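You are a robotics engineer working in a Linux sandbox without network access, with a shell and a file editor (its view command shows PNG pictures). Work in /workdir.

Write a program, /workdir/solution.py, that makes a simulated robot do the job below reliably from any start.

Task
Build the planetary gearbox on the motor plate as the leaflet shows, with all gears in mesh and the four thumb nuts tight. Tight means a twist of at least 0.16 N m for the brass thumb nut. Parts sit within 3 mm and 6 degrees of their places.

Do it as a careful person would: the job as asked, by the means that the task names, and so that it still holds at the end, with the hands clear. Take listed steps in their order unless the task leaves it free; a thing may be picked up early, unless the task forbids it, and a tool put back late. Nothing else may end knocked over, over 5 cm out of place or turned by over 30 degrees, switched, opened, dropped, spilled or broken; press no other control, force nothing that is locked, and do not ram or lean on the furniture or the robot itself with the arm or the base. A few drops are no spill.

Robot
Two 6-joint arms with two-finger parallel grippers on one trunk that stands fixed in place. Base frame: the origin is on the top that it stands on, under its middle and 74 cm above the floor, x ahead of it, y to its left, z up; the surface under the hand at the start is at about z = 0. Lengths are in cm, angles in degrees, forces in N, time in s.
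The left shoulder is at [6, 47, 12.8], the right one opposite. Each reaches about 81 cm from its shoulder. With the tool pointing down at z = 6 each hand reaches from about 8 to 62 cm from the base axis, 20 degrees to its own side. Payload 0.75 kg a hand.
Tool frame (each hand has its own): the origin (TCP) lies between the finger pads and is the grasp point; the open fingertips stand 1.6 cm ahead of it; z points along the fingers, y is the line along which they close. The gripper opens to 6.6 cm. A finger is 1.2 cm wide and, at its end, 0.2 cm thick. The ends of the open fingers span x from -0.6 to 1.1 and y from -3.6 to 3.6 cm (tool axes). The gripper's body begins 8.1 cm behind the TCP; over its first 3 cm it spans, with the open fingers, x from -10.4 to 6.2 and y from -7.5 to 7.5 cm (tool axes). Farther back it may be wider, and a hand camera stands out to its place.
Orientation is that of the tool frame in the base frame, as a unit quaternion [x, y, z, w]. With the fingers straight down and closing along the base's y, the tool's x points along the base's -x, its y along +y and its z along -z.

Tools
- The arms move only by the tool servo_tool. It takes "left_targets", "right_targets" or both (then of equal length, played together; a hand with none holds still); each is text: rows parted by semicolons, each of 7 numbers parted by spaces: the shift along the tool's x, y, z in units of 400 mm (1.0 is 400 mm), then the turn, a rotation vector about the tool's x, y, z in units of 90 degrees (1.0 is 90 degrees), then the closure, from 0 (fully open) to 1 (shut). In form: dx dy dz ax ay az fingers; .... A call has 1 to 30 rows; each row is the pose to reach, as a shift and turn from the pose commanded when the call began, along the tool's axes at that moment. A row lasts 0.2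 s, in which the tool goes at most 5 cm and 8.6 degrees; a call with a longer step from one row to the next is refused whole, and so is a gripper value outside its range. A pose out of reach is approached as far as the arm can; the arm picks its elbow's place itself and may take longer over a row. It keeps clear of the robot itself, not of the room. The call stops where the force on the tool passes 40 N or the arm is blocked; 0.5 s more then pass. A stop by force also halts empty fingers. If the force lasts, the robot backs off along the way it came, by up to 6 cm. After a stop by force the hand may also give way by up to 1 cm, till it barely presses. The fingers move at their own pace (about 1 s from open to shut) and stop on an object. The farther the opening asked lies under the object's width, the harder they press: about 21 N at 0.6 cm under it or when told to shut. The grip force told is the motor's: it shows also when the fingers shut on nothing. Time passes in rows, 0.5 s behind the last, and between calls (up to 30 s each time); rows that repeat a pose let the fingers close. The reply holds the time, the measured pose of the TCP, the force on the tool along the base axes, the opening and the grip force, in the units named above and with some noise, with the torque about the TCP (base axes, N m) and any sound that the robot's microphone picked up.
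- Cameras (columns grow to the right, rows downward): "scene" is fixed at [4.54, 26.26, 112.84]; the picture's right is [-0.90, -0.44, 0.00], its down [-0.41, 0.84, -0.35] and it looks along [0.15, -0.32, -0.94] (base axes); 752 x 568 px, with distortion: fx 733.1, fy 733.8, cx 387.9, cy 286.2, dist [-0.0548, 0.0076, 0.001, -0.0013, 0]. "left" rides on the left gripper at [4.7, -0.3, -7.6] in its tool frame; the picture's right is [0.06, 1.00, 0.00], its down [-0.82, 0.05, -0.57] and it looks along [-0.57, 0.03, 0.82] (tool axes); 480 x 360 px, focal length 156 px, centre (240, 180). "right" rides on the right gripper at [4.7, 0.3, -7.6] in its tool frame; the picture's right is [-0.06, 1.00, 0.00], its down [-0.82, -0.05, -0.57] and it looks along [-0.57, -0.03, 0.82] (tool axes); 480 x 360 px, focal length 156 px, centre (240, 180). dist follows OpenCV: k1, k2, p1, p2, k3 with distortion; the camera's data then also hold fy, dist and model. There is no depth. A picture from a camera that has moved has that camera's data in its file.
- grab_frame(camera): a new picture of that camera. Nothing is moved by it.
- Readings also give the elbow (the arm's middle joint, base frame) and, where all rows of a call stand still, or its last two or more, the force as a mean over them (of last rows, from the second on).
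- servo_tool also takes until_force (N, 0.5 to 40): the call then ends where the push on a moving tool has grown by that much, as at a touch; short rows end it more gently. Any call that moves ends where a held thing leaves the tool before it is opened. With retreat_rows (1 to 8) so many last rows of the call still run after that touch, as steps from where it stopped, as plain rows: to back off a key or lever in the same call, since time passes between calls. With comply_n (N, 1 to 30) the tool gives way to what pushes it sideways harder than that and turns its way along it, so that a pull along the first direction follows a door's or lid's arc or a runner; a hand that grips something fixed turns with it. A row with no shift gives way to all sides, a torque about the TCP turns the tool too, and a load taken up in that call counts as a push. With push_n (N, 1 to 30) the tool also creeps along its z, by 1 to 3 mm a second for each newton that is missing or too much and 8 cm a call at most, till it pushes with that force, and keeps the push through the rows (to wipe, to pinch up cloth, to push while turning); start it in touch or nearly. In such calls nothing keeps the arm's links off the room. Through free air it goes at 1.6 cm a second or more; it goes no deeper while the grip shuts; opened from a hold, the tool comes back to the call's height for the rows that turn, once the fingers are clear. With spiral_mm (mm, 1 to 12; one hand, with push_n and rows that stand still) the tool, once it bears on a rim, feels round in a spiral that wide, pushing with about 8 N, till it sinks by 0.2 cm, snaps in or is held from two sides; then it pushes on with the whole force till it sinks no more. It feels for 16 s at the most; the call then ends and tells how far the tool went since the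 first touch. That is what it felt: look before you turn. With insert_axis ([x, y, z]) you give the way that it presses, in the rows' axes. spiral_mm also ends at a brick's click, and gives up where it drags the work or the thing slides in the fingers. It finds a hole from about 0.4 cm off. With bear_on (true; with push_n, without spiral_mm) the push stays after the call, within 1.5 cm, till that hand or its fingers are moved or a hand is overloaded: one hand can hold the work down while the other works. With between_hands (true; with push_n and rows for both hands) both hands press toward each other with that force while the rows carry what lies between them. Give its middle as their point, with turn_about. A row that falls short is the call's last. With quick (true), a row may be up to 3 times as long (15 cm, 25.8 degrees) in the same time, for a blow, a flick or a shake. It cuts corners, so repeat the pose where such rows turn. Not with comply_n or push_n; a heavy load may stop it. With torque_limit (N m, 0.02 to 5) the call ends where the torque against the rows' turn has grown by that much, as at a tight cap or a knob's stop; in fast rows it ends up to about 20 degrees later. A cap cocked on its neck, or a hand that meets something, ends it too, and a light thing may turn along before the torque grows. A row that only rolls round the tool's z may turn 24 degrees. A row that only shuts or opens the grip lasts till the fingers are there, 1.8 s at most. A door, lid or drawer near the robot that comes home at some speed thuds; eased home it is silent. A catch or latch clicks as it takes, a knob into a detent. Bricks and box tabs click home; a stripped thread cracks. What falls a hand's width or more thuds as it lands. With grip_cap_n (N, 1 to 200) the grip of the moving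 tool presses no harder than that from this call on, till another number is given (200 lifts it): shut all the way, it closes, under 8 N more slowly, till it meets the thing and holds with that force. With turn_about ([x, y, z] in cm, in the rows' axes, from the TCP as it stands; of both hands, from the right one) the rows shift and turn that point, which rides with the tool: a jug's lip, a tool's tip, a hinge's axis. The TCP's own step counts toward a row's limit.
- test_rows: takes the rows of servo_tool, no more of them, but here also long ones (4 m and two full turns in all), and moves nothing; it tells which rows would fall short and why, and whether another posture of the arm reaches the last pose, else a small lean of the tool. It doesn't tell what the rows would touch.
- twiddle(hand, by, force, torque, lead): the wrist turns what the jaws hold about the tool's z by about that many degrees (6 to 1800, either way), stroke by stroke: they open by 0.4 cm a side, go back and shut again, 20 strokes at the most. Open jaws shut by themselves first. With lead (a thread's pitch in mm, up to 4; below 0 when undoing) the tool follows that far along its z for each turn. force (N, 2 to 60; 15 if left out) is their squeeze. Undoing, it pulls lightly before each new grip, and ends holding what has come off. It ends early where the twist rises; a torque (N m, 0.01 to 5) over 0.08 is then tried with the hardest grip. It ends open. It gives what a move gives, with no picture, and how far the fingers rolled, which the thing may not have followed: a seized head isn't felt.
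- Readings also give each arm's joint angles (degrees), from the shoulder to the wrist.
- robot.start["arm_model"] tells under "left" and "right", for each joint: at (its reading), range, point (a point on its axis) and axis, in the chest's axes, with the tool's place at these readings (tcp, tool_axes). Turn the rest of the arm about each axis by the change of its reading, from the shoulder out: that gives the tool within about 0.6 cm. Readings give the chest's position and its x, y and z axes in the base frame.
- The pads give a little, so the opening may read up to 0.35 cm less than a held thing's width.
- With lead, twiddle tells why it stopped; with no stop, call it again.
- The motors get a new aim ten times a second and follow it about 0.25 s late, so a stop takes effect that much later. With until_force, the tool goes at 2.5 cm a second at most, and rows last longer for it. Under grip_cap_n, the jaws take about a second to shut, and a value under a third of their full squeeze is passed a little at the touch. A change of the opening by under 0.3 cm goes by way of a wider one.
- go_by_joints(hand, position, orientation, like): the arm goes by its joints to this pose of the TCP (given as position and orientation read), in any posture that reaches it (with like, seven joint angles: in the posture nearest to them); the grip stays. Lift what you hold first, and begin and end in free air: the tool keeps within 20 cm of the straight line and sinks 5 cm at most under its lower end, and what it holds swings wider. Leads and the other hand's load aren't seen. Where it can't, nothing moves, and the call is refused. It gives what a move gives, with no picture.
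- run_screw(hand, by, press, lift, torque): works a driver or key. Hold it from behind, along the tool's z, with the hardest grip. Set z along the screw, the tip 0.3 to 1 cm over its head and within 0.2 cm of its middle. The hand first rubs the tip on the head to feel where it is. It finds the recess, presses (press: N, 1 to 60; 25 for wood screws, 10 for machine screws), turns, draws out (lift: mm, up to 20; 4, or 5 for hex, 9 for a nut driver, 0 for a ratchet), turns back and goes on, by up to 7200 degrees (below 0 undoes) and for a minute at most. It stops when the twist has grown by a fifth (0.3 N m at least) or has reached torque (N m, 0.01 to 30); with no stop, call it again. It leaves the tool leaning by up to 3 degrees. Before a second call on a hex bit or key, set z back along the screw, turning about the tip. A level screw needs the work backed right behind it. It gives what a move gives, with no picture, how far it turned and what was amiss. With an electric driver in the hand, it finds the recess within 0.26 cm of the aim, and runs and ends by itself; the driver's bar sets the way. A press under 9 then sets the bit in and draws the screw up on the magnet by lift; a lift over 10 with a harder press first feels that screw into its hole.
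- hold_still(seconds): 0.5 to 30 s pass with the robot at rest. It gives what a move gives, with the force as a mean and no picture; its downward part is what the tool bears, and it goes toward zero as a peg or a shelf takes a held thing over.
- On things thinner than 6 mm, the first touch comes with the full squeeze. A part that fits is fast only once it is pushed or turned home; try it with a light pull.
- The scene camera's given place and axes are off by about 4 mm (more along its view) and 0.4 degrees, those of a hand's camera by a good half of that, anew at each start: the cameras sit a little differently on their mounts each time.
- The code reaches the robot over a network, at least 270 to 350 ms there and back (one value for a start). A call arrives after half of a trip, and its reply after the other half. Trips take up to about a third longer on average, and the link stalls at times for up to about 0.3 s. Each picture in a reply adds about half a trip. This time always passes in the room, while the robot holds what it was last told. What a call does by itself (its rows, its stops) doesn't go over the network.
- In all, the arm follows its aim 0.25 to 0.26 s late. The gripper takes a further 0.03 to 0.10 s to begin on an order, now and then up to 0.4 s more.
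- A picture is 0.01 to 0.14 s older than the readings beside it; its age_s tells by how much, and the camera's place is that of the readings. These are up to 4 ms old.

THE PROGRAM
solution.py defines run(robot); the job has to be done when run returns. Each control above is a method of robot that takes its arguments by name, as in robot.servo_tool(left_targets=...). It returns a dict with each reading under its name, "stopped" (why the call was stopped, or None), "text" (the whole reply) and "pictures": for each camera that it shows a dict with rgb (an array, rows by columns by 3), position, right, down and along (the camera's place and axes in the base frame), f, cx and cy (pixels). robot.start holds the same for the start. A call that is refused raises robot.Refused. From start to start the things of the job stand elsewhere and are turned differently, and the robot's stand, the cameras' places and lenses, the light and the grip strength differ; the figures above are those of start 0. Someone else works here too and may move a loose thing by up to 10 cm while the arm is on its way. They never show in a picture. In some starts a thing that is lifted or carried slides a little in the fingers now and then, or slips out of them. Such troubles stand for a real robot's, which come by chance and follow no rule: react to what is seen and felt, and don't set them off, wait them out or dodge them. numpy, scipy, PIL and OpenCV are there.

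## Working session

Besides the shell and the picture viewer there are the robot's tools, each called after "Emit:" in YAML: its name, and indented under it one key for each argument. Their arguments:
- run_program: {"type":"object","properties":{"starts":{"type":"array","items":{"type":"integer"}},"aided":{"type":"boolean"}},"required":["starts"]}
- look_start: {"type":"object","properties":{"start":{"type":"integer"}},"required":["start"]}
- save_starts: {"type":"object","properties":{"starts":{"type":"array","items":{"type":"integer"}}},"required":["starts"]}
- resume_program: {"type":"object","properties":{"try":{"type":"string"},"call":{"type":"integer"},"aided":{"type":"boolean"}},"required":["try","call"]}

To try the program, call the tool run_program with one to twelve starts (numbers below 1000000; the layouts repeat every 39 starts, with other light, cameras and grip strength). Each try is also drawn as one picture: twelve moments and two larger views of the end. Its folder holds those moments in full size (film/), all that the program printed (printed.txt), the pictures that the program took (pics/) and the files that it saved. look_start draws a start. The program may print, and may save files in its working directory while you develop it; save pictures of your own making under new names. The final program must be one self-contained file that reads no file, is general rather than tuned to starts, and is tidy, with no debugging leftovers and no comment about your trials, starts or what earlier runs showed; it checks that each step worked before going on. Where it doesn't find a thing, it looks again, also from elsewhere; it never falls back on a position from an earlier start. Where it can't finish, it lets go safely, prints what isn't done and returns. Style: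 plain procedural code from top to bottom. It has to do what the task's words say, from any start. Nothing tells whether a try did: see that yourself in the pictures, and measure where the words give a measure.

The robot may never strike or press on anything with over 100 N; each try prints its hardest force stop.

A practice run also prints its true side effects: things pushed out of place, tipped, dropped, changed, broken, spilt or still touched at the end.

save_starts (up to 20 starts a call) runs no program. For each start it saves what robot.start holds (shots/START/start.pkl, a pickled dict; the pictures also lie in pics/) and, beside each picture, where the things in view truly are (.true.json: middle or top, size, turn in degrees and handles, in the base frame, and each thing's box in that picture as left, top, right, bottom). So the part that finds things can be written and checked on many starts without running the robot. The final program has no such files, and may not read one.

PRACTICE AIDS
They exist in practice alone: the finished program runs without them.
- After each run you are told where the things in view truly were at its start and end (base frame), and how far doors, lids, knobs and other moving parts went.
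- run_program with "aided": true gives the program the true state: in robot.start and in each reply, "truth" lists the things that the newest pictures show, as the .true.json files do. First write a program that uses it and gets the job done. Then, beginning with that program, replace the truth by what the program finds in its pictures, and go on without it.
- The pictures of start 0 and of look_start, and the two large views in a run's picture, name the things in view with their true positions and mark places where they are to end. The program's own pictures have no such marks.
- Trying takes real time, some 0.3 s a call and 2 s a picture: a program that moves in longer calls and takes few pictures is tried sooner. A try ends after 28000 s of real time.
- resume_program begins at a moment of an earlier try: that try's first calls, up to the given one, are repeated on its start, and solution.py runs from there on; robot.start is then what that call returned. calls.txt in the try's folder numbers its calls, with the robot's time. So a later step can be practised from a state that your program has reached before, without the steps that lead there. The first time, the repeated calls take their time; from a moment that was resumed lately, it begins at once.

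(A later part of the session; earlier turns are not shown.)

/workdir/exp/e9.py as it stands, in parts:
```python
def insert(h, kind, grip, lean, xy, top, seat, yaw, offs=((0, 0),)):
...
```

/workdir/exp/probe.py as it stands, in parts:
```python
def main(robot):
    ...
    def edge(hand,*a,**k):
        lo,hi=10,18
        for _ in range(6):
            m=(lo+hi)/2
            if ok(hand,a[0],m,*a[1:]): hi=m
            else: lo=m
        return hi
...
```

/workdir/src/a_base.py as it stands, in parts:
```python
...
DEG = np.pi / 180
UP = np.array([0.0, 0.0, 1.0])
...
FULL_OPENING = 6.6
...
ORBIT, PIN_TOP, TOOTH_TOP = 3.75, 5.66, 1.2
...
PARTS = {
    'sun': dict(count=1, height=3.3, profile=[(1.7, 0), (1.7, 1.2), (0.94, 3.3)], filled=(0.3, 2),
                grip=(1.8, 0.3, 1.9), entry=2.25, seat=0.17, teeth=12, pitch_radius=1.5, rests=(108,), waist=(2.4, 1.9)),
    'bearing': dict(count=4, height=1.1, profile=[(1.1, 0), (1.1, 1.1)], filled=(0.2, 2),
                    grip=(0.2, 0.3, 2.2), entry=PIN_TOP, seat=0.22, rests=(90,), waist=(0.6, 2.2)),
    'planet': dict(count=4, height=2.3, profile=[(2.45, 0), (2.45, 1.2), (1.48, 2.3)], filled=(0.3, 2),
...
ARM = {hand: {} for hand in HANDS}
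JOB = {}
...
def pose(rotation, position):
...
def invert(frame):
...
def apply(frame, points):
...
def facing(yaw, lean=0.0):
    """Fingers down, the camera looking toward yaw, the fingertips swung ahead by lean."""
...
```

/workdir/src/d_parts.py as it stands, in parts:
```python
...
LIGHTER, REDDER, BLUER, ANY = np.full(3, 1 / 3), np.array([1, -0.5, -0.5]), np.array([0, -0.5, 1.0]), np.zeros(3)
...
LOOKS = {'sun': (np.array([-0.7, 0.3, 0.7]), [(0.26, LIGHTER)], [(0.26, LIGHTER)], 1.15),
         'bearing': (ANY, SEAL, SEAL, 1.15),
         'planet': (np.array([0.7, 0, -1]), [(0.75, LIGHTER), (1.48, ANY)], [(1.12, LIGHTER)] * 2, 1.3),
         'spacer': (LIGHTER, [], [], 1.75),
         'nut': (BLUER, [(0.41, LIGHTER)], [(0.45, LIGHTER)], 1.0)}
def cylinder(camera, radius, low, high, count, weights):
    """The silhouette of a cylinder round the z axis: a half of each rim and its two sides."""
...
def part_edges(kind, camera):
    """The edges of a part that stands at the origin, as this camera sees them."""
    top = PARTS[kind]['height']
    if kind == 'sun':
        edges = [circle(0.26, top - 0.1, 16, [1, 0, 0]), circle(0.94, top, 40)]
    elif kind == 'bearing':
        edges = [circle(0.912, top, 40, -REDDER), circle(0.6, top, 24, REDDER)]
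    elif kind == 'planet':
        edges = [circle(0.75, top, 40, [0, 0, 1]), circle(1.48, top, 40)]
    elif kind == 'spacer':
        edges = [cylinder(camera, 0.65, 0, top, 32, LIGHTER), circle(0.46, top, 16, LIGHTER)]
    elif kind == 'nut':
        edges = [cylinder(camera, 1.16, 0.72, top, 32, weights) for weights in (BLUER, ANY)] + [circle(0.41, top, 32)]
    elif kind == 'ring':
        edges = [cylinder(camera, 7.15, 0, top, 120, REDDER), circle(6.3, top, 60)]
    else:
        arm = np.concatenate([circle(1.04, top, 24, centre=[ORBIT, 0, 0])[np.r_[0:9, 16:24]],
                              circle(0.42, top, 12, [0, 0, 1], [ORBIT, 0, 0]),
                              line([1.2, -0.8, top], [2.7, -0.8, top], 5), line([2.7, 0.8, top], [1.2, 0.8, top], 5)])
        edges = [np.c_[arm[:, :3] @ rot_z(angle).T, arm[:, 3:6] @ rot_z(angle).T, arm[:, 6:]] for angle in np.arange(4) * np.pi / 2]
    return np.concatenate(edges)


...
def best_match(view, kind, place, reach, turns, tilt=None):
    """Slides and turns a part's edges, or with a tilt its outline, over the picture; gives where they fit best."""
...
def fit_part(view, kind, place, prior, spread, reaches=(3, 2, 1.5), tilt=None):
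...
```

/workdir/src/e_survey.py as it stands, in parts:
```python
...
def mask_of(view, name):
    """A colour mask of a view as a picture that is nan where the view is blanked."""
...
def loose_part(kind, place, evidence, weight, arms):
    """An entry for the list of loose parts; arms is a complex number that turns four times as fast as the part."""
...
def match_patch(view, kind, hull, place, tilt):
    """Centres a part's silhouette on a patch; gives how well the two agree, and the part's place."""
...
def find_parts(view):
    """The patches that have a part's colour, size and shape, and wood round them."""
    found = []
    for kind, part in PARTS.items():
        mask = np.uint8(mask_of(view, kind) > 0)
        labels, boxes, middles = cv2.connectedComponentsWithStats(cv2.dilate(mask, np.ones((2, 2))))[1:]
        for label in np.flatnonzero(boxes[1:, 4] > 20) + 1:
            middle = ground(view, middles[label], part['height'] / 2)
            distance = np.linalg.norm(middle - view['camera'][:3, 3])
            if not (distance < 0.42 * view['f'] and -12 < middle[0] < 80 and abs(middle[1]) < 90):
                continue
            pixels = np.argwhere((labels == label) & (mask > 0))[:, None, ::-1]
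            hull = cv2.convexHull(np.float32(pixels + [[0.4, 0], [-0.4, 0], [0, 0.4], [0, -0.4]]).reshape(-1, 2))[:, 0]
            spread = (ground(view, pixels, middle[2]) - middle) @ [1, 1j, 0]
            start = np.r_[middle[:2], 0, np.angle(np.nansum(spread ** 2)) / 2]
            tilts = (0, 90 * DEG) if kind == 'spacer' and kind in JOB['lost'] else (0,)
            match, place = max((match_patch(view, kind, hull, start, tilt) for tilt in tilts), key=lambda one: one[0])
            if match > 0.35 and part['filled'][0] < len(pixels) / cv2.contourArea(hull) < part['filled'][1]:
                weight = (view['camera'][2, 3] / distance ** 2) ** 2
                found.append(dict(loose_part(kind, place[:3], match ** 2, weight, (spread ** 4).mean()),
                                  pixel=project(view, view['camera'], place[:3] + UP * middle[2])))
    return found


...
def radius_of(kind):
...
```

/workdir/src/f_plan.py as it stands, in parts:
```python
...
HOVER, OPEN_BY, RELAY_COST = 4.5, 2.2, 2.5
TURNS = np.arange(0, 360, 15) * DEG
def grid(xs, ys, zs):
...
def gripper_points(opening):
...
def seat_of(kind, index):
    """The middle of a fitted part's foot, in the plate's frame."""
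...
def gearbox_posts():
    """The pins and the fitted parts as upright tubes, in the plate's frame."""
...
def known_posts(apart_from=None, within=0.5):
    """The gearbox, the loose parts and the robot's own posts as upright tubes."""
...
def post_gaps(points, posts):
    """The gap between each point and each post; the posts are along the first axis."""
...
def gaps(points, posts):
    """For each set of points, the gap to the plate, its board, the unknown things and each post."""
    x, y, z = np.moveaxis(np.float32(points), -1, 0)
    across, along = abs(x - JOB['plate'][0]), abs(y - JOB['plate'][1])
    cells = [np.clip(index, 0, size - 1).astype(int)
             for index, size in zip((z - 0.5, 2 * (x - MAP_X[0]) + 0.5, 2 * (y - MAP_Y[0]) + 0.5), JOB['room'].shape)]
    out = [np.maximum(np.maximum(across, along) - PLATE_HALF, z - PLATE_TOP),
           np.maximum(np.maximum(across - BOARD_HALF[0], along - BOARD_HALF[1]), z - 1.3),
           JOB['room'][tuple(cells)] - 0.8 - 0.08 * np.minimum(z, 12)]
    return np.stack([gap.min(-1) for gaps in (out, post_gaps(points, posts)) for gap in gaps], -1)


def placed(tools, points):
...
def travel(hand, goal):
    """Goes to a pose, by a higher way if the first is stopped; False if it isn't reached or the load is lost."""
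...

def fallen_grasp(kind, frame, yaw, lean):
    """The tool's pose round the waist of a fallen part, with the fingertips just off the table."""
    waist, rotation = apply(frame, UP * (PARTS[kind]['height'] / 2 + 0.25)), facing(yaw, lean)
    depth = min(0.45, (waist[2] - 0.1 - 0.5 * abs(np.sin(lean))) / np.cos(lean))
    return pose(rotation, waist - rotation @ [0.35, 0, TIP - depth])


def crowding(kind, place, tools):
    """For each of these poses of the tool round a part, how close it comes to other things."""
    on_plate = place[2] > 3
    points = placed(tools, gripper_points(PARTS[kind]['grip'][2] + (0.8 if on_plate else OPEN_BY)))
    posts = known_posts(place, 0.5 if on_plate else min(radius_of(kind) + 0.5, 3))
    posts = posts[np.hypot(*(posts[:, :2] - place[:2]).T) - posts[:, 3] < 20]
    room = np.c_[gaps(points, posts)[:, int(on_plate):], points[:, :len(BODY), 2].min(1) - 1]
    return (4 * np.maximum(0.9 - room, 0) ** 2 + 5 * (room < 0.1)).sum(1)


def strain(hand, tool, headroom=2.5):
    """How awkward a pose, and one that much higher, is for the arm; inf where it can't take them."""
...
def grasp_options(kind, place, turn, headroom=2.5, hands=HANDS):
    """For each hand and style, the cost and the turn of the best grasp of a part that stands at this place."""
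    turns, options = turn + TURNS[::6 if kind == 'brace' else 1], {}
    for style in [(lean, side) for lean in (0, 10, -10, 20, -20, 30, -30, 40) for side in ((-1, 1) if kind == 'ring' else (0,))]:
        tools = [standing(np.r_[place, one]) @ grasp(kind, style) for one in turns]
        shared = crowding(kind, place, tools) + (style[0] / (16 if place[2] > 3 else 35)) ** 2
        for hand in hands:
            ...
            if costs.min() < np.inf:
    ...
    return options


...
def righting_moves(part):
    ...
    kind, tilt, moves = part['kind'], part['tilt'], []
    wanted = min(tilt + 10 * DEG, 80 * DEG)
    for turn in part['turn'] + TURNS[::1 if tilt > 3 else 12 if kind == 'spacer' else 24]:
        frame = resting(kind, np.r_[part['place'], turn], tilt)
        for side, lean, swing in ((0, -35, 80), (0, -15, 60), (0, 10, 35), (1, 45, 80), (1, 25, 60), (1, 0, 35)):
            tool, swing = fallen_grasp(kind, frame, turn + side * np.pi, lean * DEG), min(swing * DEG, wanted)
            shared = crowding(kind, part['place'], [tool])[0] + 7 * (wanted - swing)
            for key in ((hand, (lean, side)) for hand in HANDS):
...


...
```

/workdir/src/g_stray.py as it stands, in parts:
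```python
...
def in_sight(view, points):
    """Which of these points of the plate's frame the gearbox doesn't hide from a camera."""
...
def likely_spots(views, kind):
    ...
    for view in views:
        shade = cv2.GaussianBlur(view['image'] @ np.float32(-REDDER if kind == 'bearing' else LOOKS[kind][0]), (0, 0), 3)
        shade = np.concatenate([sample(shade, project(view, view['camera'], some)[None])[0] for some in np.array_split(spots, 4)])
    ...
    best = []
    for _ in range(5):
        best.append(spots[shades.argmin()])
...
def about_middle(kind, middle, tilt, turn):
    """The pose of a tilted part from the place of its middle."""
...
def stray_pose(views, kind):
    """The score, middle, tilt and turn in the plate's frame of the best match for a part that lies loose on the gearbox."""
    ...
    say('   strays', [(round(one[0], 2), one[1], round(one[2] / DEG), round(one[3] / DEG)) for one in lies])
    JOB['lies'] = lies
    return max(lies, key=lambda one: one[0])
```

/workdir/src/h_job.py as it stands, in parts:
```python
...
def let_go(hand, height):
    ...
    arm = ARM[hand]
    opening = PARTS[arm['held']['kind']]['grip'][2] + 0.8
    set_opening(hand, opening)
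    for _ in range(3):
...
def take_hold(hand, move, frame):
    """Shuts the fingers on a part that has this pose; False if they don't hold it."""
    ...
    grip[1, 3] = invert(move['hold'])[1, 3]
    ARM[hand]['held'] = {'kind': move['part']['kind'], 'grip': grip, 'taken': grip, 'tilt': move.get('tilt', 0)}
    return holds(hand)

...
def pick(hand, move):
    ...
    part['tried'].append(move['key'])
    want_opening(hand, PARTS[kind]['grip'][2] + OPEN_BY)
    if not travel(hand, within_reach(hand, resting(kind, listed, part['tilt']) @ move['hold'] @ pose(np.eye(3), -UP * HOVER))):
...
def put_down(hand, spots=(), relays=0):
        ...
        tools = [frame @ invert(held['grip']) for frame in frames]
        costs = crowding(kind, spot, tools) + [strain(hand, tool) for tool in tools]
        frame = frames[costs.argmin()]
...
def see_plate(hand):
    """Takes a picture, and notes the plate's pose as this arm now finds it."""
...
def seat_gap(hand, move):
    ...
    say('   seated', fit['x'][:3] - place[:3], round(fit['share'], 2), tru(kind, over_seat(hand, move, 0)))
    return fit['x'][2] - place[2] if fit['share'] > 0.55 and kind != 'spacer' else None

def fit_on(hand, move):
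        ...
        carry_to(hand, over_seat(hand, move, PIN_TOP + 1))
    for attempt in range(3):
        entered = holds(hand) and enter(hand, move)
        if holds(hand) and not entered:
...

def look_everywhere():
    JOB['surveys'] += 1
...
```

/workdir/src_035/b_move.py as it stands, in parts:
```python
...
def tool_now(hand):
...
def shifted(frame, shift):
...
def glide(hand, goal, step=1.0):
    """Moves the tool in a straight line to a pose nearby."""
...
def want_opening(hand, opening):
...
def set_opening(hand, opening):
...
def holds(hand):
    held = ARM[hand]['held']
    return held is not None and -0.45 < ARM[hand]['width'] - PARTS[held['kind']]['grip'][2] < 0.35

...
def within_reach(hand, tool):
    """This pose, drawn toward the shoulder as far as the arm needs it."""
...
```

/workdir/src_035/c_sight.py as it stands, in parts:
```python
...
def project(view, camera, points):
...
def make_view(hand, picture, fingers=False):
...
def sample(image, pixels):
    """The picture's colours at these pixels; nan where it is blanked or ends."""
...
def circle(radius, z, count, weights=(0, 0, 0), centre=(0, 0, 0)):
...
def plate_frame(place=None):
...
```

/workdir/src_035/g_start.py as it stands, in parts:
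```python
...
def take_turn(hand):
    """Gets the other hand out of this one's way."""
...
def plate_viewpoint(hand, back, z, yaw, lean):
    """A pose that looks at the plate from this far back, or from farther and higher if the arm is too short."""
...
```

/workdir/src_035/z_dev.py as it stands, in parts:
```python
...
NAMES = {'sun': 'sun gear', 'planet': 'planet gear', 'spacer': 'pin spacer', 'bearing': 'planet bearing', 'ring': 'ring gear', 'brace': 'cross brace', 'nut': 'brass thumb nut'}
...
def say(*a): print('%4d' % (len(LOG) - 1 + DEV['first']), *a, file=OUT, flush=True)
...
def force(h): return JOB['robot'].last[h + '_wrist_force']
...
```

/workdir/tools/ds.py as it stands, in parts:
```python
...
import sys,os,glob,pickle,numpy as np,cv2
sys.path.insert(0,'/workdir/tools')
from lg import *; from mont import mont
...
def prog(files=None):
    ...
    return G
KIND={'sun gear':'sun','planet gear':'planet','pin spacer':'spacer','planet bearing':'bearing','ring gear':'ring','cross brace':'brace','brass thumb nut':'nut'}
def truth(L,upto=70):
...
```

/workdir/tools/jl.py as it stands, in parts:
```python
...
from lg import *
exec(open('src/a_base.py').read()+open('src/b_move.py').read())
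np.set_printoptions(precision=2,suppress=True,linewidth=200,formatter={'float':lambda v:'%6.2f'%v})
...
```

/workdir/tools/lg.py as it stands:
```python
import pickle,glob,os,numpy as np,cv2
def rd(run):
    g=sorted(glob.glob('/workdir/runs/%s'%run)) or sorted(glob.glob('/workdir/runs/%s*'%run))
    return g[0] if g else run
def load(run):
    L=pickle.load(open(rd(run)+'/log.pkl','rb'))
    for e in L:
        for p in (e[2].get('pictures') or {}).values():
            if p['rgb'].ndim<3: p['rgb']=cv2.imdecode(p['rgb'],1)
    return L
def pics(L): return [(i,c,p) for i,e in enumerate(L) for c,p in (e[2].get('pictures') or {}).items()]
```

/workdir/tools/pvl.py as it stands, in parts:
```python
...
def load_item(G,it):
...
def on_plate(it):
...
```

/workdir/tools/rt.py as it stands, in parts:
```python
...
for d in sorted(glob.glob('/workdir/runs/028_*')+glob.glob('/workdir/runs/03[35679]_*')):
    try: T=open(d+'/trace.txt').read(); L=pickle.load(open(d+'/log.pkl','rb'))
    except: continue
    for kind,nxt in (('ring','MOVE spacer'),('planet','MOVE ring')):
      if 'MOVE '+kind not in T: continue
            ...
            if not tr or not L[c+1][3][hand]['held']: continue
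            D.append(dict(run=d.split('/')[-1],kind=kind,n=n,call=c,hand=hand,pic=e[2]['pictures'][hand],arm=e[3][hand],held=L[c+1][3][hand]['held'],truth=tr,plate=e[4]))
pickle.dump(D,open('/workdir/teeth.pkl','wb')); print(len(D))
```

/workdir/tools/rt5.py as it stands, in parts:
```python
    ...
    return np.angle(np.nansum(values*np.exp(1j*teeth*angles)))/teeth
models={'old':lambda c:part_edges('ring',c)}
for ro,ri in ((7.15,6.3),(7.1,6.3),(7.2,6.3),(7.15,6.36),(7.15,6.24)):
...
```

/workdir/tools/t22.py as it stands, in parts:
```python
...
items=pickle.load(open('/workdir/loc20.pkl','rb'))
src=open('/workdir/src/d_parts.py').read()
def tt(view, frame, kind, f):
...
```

```bash
cd /workdir/tools; cat > rt7.py <<'E'
import sys,re; sys.path.insert(0,'/workdir/tools')
from ds import *
G=prog(); globals().update({k:v for k,v in G.items() if not k.startswith('__')})
old=part_edges
def new(kind,c): return circle(7.17,2.4,120,REDDER)
rows=[]
for d in sorted(glob.glob('/workdir/runs/03[35]_*')+glob.glob('/workdir/runs/041*')):
    try: T=open(d+'/trace.txt').read(); L=pickle.load(open(d+'/log.pkl','rb'))
    except: continue
    first=253*('041' in d)
    seg=T[T.index('MOVE ring'):].split('MOVE spacer')[0] if 'MOVE ring' in T else T if first else ''
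    for c,what,x in re.findall(r'(\d+) +(locate|seated) \[(.*?)\]',seg):
        e=L[int(c)-first]; hand=e[1]['camera']; ARM[hand].update(e[3][hand]); JOB['plate']=e[4]; p=e[2]['pictures'][hand]
        v=make_view(hand,dict(p,rgb=cv2.imdecode(p['rgb'],1))); x=np.array(x.split(),float)
        t=[t for t in e[2]['truth'] if t['name']=='ring gear']
        if not t: continue
        t=t[0]; out=[]
        if what=='seated':
            G['look']=lambda h:v; JOB['wood']={hand:np.array([1.5,1.28,1])}; ARM[hand]['held']=None
            v=see_plate(hand)
        for f in (old,new):
            G['part_edges']=f
            if what=='seated': fit=fit_part(v,'ring',np.zeros(4),np.zeros(4),[0.05,0.05,0.5],(5,3,2,1.5)); out+=[fit['share'],fit['x'][2]]
            else:
                s=np.r_[x+[0.5,-0.4,0],0]*[1,1,0,0]
                fit=fit_part(v,'ring',best_match(v,'ring',s,1.5,[0]),s,[1,1,0.25]); out+=[fit['share'],*(fit['x'][:3]-x)]
        rows.append((what,t['tilt'],t['centre'][2],out))
A=np.array([r[3] for r in rows if r[0]=='locate']); print('locate',len(A)); print(np.percentile(A,[0,5,50,95,100],axis=0))
A=np.array([r[3] for r in rows if r[0]=='seated' and r[1]<1]); print('seated',len(A)); print(np.percentile(A,[0,5,50,95,100],axis=0))
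for r in rows:
    if r[0]=='seated' and r[1]>=1: print(r[1],r[2],np.array(r[3]))
E
python rt7.py
```

```text
locate 56
[[ 0.11 -0.6  -0.11 -0.06  0.03 -0.25 -0.09 -0.11]
 [ 0.52 -0.12 -0.02 -0.02  0.86 -0.05 -0.02 -0.05]
 [ 0.76 -0.    0.    0.    0.97  0.01  0.01 -0.01]
 [ 0.91  0.01  0.03  0.08  1.    0.02  0.06  0.05]
 [ 0.92  0.02  0.8   0.16  1.    0.05  0.83  0.07]]
seated 30
[[ 0.73 -0.03  0.85 -0.03]
 [ 0.77 -0.02  0.86 -0.03]
 [ 0.8   0.    0.94 -0.01]
 [ 0.9   0.05  0.98  0.03]
 [ 0.95  0.11  1.    0.08]]
5 7.6 [0.4  0.39 0.39 0.51]
5 7.6 [0.42 0.31 0.36 0.32]
5 7.6 [0.44 0.27 0.36 0.26]
5 7.6 [0.54 0.12 0.59 0.09]
1 7.1 [0.71 0.15 0.85 0.21]
```

```bash
cd /workdir; python - <<'E'
p='src/d_parts.py'; s=open(p).read()
s=s.replace("edges = [cylinder(camera, 7.15, 0, top, 120, REDDER), circle(6.3, top, 60)]","edges = [circle(7.17, top, 120, REDDER)]")
open(p,'w').write(s)
p='src/h_job.py'; s=open(p).read()
s=s.replace("return fit['x'][2] - place[2] if fit['share'] > 0.55 and kind != 'spacer' else None","return fit['x'][2] - place[2] if fit['share'] > (0.72 if kind == 'ring' else 0.55) and kind != 'spacer' else None")
s=s.replace("""    for attempt in range(3):
        entered = holds(hand)""","""    for attempt in range(1 if kind == 'ring' else 3):
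        entered = holds(hand)""")
open(p,'w').write(s)
E
cat tools/pvl.py tools/pvp.py; sed -n 1,40p tools/pv.py
```

```text
"""views of the drop dataset"""
import sys; sys.path.insert(0,'/workdir/tools')
from ds import *
D=pickle.load(open('/workdir/pv.pkl','rb'))
END={'036_start3':([28.5,5],[[33.5,4.7,7.4],[33.5,6.5,8.4]]),'037_start8':([33.5,5],[[33.5,.2,7.2],[35.9,5.2,7.9],[38.1,5.1,7.2]]),'037_start13':([33.5,0],[[33.6,4.8,7.8],[28.7,-.1,7.4]])}
def load_item(G,it):
    G['JOB'].clear(); G['JOB'].update(it['job']); V=[]
    for arms,p in zip(it['arms'],it['pics']):
        for h in G['HANDS']: G['ARM'][h].update(arms[h])
        p=dict(p,rgb=cv2.imdecode(p['rgb'],1)); h=it['hand']
        if it['where']=='P':
            G['look']=lambda hand: G['make_view'](hand,p); G['ARM'][h]['held']=None
            v=G['see_plate'](h)
        else: v=G['make_view'](h,p)
        v['rgb']=p['rgb']; V.append(v)
    return V
def on_plate(it):
    c=np.array([*(np.round(np.array(it['plate_true'][:2])/.5)*.5 if it['kind']!='sun' else np.round((it['job']['plate'][:2]-[3.5,0])/5)*5+[3.5,0]),5.75])
    T=[(np.array(t['centre'])-c,t['tilt']) for t in it['truth'] if t['centre'][2]>5]
    if it['run'] in END: T=[(np.array(t)-[*END[it['run']][0],5.75],-1) for t in END[it['run']][1]]
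    return T
from pvl import *
import time
G=prog(); half=int(sys.argv[1]); kinds=sys.argv[2].split(',')
for i,it in [x for x in enumerate(D) if x[1]['where']=='P' and x[1]['kind'] in kinds][half::2]:
    V=load_item(G,it); T=on_plate(it); t=time.process_time(); G['stray_pose'](V,it['kind']); t=time.process_time()-t
    out=''
    for s,m,tilt,turn in sorted(G['JOB']['lies'],key=lambda l:-l[0])[:3]:
        e=min(T,key=lambda x:np.linalg.norm(x[0]-m),default=None)
        out+=' | %.2f '%s+('ok %s %d/%d'%(np.round(m-e[0],1),round(tilt/G['DEG']),e[1]) if e and np.linalg.norm(e[0]-m)<.8 else 'x %s'%np.round(m,1))
    print(i,it['kind'][:3],len(T),'%.0fs'%t,out,flush=True)
"""dataset of the test drops over the plate: pv.pkl"""
import sys,re; sys.path.insert(0,'/workdir/tools')
from ds import *
out=[]
for d in sorted(sum([glob.glob('/workdir/runs/%s_*'%b) for b in sys.argv[1:]],[])):
    if not os.path.exists(d+'/log.pkl'): continue
    L=pickle.load(open(d+'/log.pkl','rb')); groups={}
    for l in open(d+'/trace.txt'):
        m=re.match(r' *(\d+) (PVIEW|TVIEW \w+) (\w+) (\d+)',l)
        if m: groups.setdefault((m[2][0],m[3],int(m[4])),[]).append(int(m[1]))
    states=sorted(int(f.split('_')[-1][:-4]) for f in glob.glob(d+'/state_*.pkl'))
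    for (w,kind,n),calls in groups.items():
        arm,job=pickle.load(open(d+'/state_%d.pkl'%max(s for s in states if s<calls[0]),'rb'))
        hand=list(L[calls[0]][2]['pictures'])[0]
        T=[]
        for c in calls: T+=[t for t in L[c][2].get('truth',[]) if KIND.get(t['name'])==kind and not any(np.linalg.norm(np.subtract(t['centre'],u['centre']))<.7 for u in T)]
        out.append(dict(run=os.path.basename(d),where=w,kind=kind,n=n,calls=calls,hand=hand,job=job,arms=[L[c][3] for c in calls],pics=[L[c][2]['pictures'][hand] for c in calls],truth=T,
                        plate_true=[t['centre'] for e in L[:calls[0]] for t in e[2].get('truth') or [] if t['name']=='sun gear'][-1]))
pickle.dump(out,open('/workdir/pv.pkl','wb')); print(len(out))
```

```bash
cd /workdir; cat > tools/pvs.py <<'E'
from pvl import *
G=prog(); globals().update({k:v for k,v in G.items() if not k.startswith('__')})
def spots_of(views,kind,mode,sigma,n=6):
    span, shades = np.arange(-7.5, 7.6, 0.3), []
    spots = grid(span, span, np.arange(0.6, 6.1, 0.3))
    room = np.min([spots[:, 2], *post_gaps(spots, gearbox_posts())], 0)
    spots = spots[(room > 0.4) & (room < radius_of(kind) + 0.7)]
    for view in views:
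        if 'sight' not in view: view['sight']=in_sight(view, spots)
        im=-mask_of(view,kind) if mode=='mask' else view['image'] @ np.float32([-0.6,1.6,-1] if kind == 'bearing' else LOOKS[kind][0])
        if mode=='log': im=np.log(view['image']+10) @ np.float32([-0.6,1.6,-1] if kind == 'bearing' else LOOKS[kind][0]-LOOKS[kind][0].mean()*(kind!='spacer'))
        shade = cv2.GaussianBlur(np.float32(im), (0, 0), sigma)
        shade = np.concatenate([sample(shade, project(view, view['camera'], some)[None])[0] for some in np.array_split(spots, 4)])
        shades.append(np.where(view['sight'], shade, np.nan))
    shades = (np.nansum(shades, 0) + 0.5 * np.nanmedian(shades)) / (np.isfinite(shades).sum(0) + 0.5)
    best = []
    for _ in range(n):
        best.append(spots[shades.argmin()])
        shades[np.linalg.norm(spots - best[-1], axis=1) < 1.2] = np.inf
    return np.array(best)
for i,it in enumerate(D):
    if it['where']!='P': continue
    V=load_item(G,it); T=on_plate(it)
    T=[t for t in T if min(np.hypot(*(t[0][:2]-seat_of(it['kind'],k)[:2])) for k in range(4))>0.3]
    if not T: continue
    out='%2d %-7s %s'%(i,it['kind'],' '.join('%s/%d'%(np.round(t[0],1),t[1]) for t in T))
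    for mode,sigma in (('mask',3),('mask',6),('tint',3),('log',3),('log',6)):
        S=spots_of(V,it['kind'],mode,sigma)
        d=np.min([np.linalg.norm(S-t[0],axis=1) for t in T],0)
        k=np.flatnonzero(d<0.9)
        out+=' | '+('%d %.1f'%(k[0],d[k[0]]) if len(k) else '- %.1f'%d.min())
    print(out,flush=True)
E
cd tools; python pvs.py | sed 's/  */ /g'
```

```text
 1 spacer [-0.1 4.7 1.5]/117 | 0 0.1 | 0 0.1 | 0 0.4 | 1 0.4 | 0 0.9
 2 spacer [-0.1 4.7 1.5]/117 [-0.5 1.7 2.8]/0 | 0 0.2 | 0 0.2 | 0 0.9 | 1 0.5 | 0 0.6
 3 nut [0.1 5.1 1.7]/123 | 0 0.6 | 0 0.8 | 0 0.5 | 0 0.2 | 0 0.8
 4 nut [-4.7 0.2 1.5]/18 [0.1 5.1 1.7]/122 | 0 0.5 | 0 0.8 | 0 0.5 | 0 0.8 | 0 0.8
 5 nut [-4.7 0.1 1.5]/18 [ 1.7 -0.2 5.8]/179 [0.1 5.1 1.7]/122 | 0 0.4 | 1 0.4 | 0 0.5 | 0 0.5 | 0 0.4
10 bearing [-5. -1.7 1.2]/90 | - 5.0 | - 5.8 | - 2.0 | - 2.0 | - 5.4
11 bearing [-6. -1.6 0.7]/180 | 0 0.7 | 0 0.3 | 0 0.7 | 0 0.8 | 0 0.4
12 bearing [-6. -1.6 0.7]/180 [-1.6 4.4 0.7]/180 | 0 0.6 | 0 0.8 | 1 0.6 | 1 0.6 | 0 0.8
15 nut [ 5. -0.3 1.7]/-1 [5. 1.5 2.7]/-1 | 5 0.8 | - 1.0 | 5 0.8 | - 3.4 | - 1.0
16 nut [ 5. -0.3 1.7]/-1 [5. 1.5 2.7]/-1 | - 3.9 | 2 0.7 | - 3.4 | 5 0.8 | 2 0.7
17 nut [ 5. -0.3 1.7]/-1 [5. 1.5 2.7]/-1 | 1 0.8 | 4 0.7 | 2 0.8 | 0 0.7 | 3 0.8
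27 bearing [-6.3 -3.8 0.7]/0 | 0 0.5 | 2 0.4 | 1 0.5 | 1 0.5 | 2 0.5
32 spacer [-1.6 -0.1 2.4]/70 | - 4.6 | - 6.1 | 0 0.7 | 0 0.7 | 0 0.7
33 spacer [-4.4 0. 1.5]/144 [-1.6 -0.1 2.4]/70 | 0 0.4 | 0 0.1 | 1 0.9 | 1 0.9 | 0 0.7
34 spacer [-4.7 -0.4 1.5]/137 [-1.6 -0.1 2.4]/70 [-4.7 0.8 2. ]/90 | 0 0.6 | 0 0.4 | 0 0.8 | 0 0.8 | 0 0.1
36 spacer [-2.8 -0.2 2.8]/62 | - 4.9 | - 4.9 | 0 0.5 | 0 0.7 | 1 0.5
37 spacer [-2.8 -0.2 2.8]/62 | 4 0.8 | - 1.3 | 0 0.7 | 0 0.5 | 2 0.5
38 nut [0.1 4.8 2. ]/-1 [-4.8 -0.1 1.7]/-1 | 0 0.8 | 1 0.6 | 0 0.8 | 0 0.6 | 1 0.5
39 nut [0.1 4.8 2. ]/-1 [-4.8 -0.1 1.7]/-1 | 0 0.8 | 2 0.3 | 0 0.5 | 0 0.5 | 2 0.6
40 nut [0.1 4.8 2. ]/-1 [-4.8 -0.1 1.7]/-1 | 1 0.8 | 2 0.6 | 0 0.5 | 0 0.6 | 2 0.2
43 spacer [4.7 0.1 1.7]/72 | 0 0.8 | 0 0.6 | 0 0.8 | 1 0.8 | 1 0.7
49 planet [ 3.3 -2.4 5.2]/57 | - 6.6 | - 7.2 | - 1.1 | - 8.8 | - 9.3
52 sun [-1.4 -1.3 3.6]/26 | 3 0.7 | 0 0.7 | 0 0.7 | 1 0.9 | 0 0.7
61 spacer [-0.9 1.2 2. ]/90 | - 3.1 | - 6.5 | - 1.0 | 3 0.7 | 5 0.7
62 spacer [-0.9 1.2 2. ]/90 [-2. -1. 3.2]/86 | - 2.8 | - 6.2 | - 1.2 | 5 0.8 | - 6.2
63 spacer [-1.5 5.5 2.3]/32 [-0.9 1.2 2. ]/90 [-2. -1. 3.2]/86 | 0 0.4 | 4 0.6 | 1 0.5 | 1 0.6 | 2 0.8
74 bearing [ 0.1 -5. 0.7]/0 | 0 0.4 | 0 0.6 | 0 0.4 | 0 0.4 | 0 0.7
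75 bearing [ 0.1 -5. 0.7]/0 [-5.1 -6.3 0.7]/180 | 0 0.7 | 0 0.7 | 0 0.7 | 0 0.7 | 0 0.4
76 bearing [ 0.1 -5. 0.7]/0 [-5.1 -6.3 0.7]/180 [-5.4 -3.3 0.7]/0 | 1 0.7 | 0 0.2 | 0 0.7 | 0 0.9 | 0 0.4
81 sun [-1.4 -1.1 3.4]/32 | 0 0.7 | 0 0.5 | 0 0.8 | 0 0.7 | 0 0.7
89 nut [ 0. -4.8 1.5]/-1 [2.4 0.2 2.2]/-1 [4.6 0.1 1.5]/-1 | - 2.8 | - 2.5 | - 1.6 | - 2.8 | - 3.1
90 nut [ 0. -4.8 1.5]/-1 [2.4 0.2 2.2]/-1 [4.6 0.1 1.5]/-1 | 0 0.6 | 0 0.9 | 0 0.6 | 0 0.6 | 0 0.9
91 nut [ 0. -4.8 1.5]/-1 [2.4 0.2 2.2]/-1 [4.6 0.1 1.5]/-1 | 0 0.6 | 0 0.9 | 0 0.6 | 0 0.6 | 0 0.9
```

```bash
cd /workdir; cp -r src src_041; python - <<'E'
def sub(p,a,b,n=1):
    s=open(p).read(); assert s.count(a)>=1,(p,a); open(p,'w').write(s.replace(a,b) if n==0 else s.replace(a,b,n))
# held widths
sub('src/b_move.py',"""    return held is not None and -0.45 < ARM[hand]['width'] - PARTS[held['kind']]['grip'][2] < 0.35""",
"""    return held is not None and held['widths'][0] < ARM[hand]['width'] < held['widths'][1]""")
sub('src/h_job.py',"""    opening = PARTS[arm['held']['kind']]['grip'][2] + 0.8
""","""    opening = max(arm['width'], PARTS[arm['held']['kind']]['grip'][2]) + 0.8
""")
sub('src/h_job.py',"""    ARM[hand]['held'] = {'kind': move['part']['kind'], 'grip': grip, 'taken': grip, 'tilt': move.get('tilt', 0)}
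""","""    ARM[hand]['held'] = {'kind': move['part']['kind'], 'grip': grip, 'taken': grip, 'tilt': move.get('tilt', 0),
                         'widths': move.get('widths', width_of(move['part']) + np.array([-0.45, 0.35]))}
""")
sub('src/h_job.py',"want_opening(hand, PARTS[kind]['grip'][2] + OPEN_BY)","want_opening(hand, width_of(part) + OPEN_BY)")
sub('src/h_job.py',"costs = crowding(kind, spot, tools) + [strain","costs = crowding(kind, spot, tools, ARM[hand]['width']) + [strain")
sub('src/f_plan.py','''def fallen_grasp(kind, frame, yaw, lean):
    """The tool's pose round the waist of a fallen part, with the fingertips just off the table."""
    waist, rotation = apply(frame, UP * (PARTS[kind]['height'] / 2 + 0.25)), facing(yaw, lean)
    depth = min(0.45, (waist[2] - 0.1 - 0.5 * abs(np.sin(lean))) / np.cos(lean))
''','''def width_of(part):
    """How wide a listed part is where it is taken."""
    return PARTS[part['kind']]['waist'][1] if part['tilt'] else PARTS[part['kind']]['grip'][2]


def fallen_grasp(kind, frame, yaw, lean, depth=0.45):
    """The tool's pose with its fingertips this far past the waist of a fallen part, or else just off the table."""
    waist, rotation = apply(frame, UP * PARTS[kind]['waist'][0]), facing(yaw, lean)
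    depth = min(depth, (waist[2] - 0.1 - 0.5 * abs(np.sin(lean))) / np.cos(lean))
''')
sub('src/f_plan.py','''def crowding(kind, place, tools):
    """For each of these poses of the tool round a part, how close it comes to other things."""''','''def crowding(kind, place, tools, width):
    """For each of these poses of the tool round a part of this width, how close it comes to other things."""''')
sub('src/f_plan.py',"gripper_points(PARTS[kind]['grip'][2] + (0.8 if on_plate else OPEN_BY))","gripper_points(min(width + (0.8 if on_plate else OPEN_BY), FULL_OPENING))")
sub('src/f_plan.py',"shared = crowding(kind, place, tools) +","shared = crowding(kind, place, tools, PARTS[kind]['grip'][2]) +")
sub('src/f_plan.py',"crowding(kind, part['place'], [tool])[0]","crowding(kind, part['place'], [tool], width_of(part))[0]")
sub('src/f_plan.py',"wanted = min(tilt + 10 * DEG, 80 * DEG)","wanted = min(tilt + 10 * DEG, (95 if kind == 'planet' else 80) * DEG)")
sub('src/f_plan.py',"12 if kind == 'spacer' else 24]","12 if kind in ('spacer', 'bearing') else 24]")
sub('src/f_plan.py',"((0, -35, 80), (0, -15, 60), (0, 10, 35), (1, 45, 80), (1, 25, 60), (1, 0, 35))","((0, -50, 95), (0, -35, 80), (0, -15, 60), (0, 10, 35), (1, 43, 95), (1, 25, 60), (1, 0, 35))")
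sub('src/f_plan.py',"return np.stack([gap.min(-1) for gaps in (out, post_gaps(points, posts)) for gap in gaps], -1)","return np.stack([gap.min(-1) for some in (out, post_gaps(points, posts)) for gap in some], -1)")
sub('src/e_survey.py',"""            tilts = (0, 90 * DEG) if kind == 'spacer' and kind in JOB['lost'] else (0,)
            match, place = max((match_patch(view, kind, hull, start, tilt) for tilt in tilts), key=lambda one: one[0])
""","""            lies = [(0, 0)] + [(tilt, turn) for tilt in part.get('rests', ())[:1] for turn in (0, 90) if kind in JOB['lost']]
            match, place = max((match_patch(view, kind, hull, start + [0, 0, 0, turn * DEG], tilt * DEG) for tilt, turn in lies),
                               key=lambda one: one[0])
""")
sub('src/g_stray.py',"np.float32(-REDDER if kind == 'bearing' else LOOKS[kind][0])","np.float32([-0.6, 1.6, -1] if kind == 'bearing' else LOOKS[kind][0])")
sub('src/g_stray.py',"for _ in range(5):","for _ in range(6):")
sub('src/g_stray.py',"    JOB['lies'] = lies\n","    say('   lies', JOB.update(lies=lies))\n")
open('src/g_stray.py','a').write('''

def stray_grasp(hand, kind, frame):
    """The cost, the tool's pose and the opening of the best grasp of a part that has this pose on the gearbox."""
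    radii, heights = np.transpose(PARTS[kind]['profile'])
    posts, grasps = known_posts()[:len(gearbox_posts())], []
    for yaw in TURNS:
        skew = facing(yaw)[:, 1] @ frame[:3, 2]
        width = 2 * (radii * np.sqrt(1 - skew ** 2) + abs(skew * (heights - PARTS[kind]['waist'][0]))).max()
        opening = min(width + 0.8, FULL_OPENING)
        points = np.r_[gripper_points(opening), gripper_points(PARTS[kind]['waist'][1])]
        for lean, depth in ((lean, depth) for lean in (0, 20, -20) for depth in (0.7, 0.4, 0.1)):
            tool = fallen_grasp(kind, frame, yaw, lean * DEG, depth)
            tight = np.maximum(0.25 - gaps(placed([tool], points), posts), 0)
            grasps.append((12 * (tight ** 2).sum() + 3 * skew ** 2 + abs(lean) / 60 - depth + strain(hand, tool, 6), tool, opening))
    return min(grasps, key=lambda one: one[0])
''')
sub('src/h_job.py','''def look_everywhere():''','''def take_off_plate(kind):
    """Looks over the gearbox from all round for a part that has fallen onto it and sets it on the table; False if none is seen."""
    hand = min(JOB['placers'], key=lambda one: np.hypot(*(JOB['plate'] - ARM[one]['shoulder'])[:2]))
    take_turn(hand)
    want_opening(hand, FULL_OPENING)
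    views = []
    for yaw in (140, 70, 0, -70, -140):
        tool = plate_viewpoint(hand, 0, 16, yaw, 0)
        travel(hand, within_reach(hand, shifted(tool, 4 * tool[:3, 0] * [1, 1, 0])))
        views.append(see_plate(hand))
    score, middle, tilt, turn = stray_pose(views, kind)
    lie = about_middle(kind, middle, tilt, turn)
    cost, tool, opening = stray_grasp(hand, kind, plate_frame() @ lie)
    say('STRAY', kind, round(score, 2), middle, round(tilt / DEG), round(cost, 1), round(opening, 1), [(np.round(t['centre'] - plate_frame()[:3, 3], 1), t['tilt']) for t in JOB['robot'].truth if t['name'] == NAMES[kind] and t['centre'][2] > 5])
    if score < (0.4 if kind == 'spacer' else 0.3) or cost > 8:
        return False
    move = {'part': loose_part(kind, middle, 0, 0, 0), 'hold': invert(plate_frame() @ lie) @ tool, 'tilt': tilt, 'widths': (0.9, 6)}
    clear = lie @ move['hold'] @ pose(np.eye(3), -UP * (PIN_TOP + 1.5 - middle[2]))
    want_opening(hand, opening)
    if travel(hand, within_reach(hand, plate_frame() @ clear)):
        for _ in range(2):
            see_plate(hand)
            glide(hand, ARM[hand]['plate'] @ lie @ move['hold'], 0.7)
        say('   miss', (invert(tool_now(hand)) @ ARM[hand]['plate'] @ lie @ move['hold'])[:3, 3], force(hand))
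        if not take_hold(hand, move, ARM[hand]['plate'] @ lie):
            set_opening(hand, opening)
        say('   width', ARM[hand]['width'])
        glide(hand, within_reach(hand, ARM[hand]['plate'] @ clear), 0.7)
    return True


def look_everywhere():''')
E
grep -n "crowding(" src/*.py
```

```text
src/f_plan.py:130:def crowding(kind, place, tools, width):
src/f_plan.py:152:        shared = crowding(kind, place, tools, PARTS[kind]['grip'][2]) + (style[0] / (16 if place[2] > 3 else 35)) ** 2
src/f_plan.py:207:            shared = crowding(kind, part['place'], [tool], width_of(part))[0] + 7 * (wanted - swing)
src/h_job.py:142:        costs = crowding(kind, spot, tools, ARM[hand]['width']) + [strain(hand, tool) for tool in tools]
```

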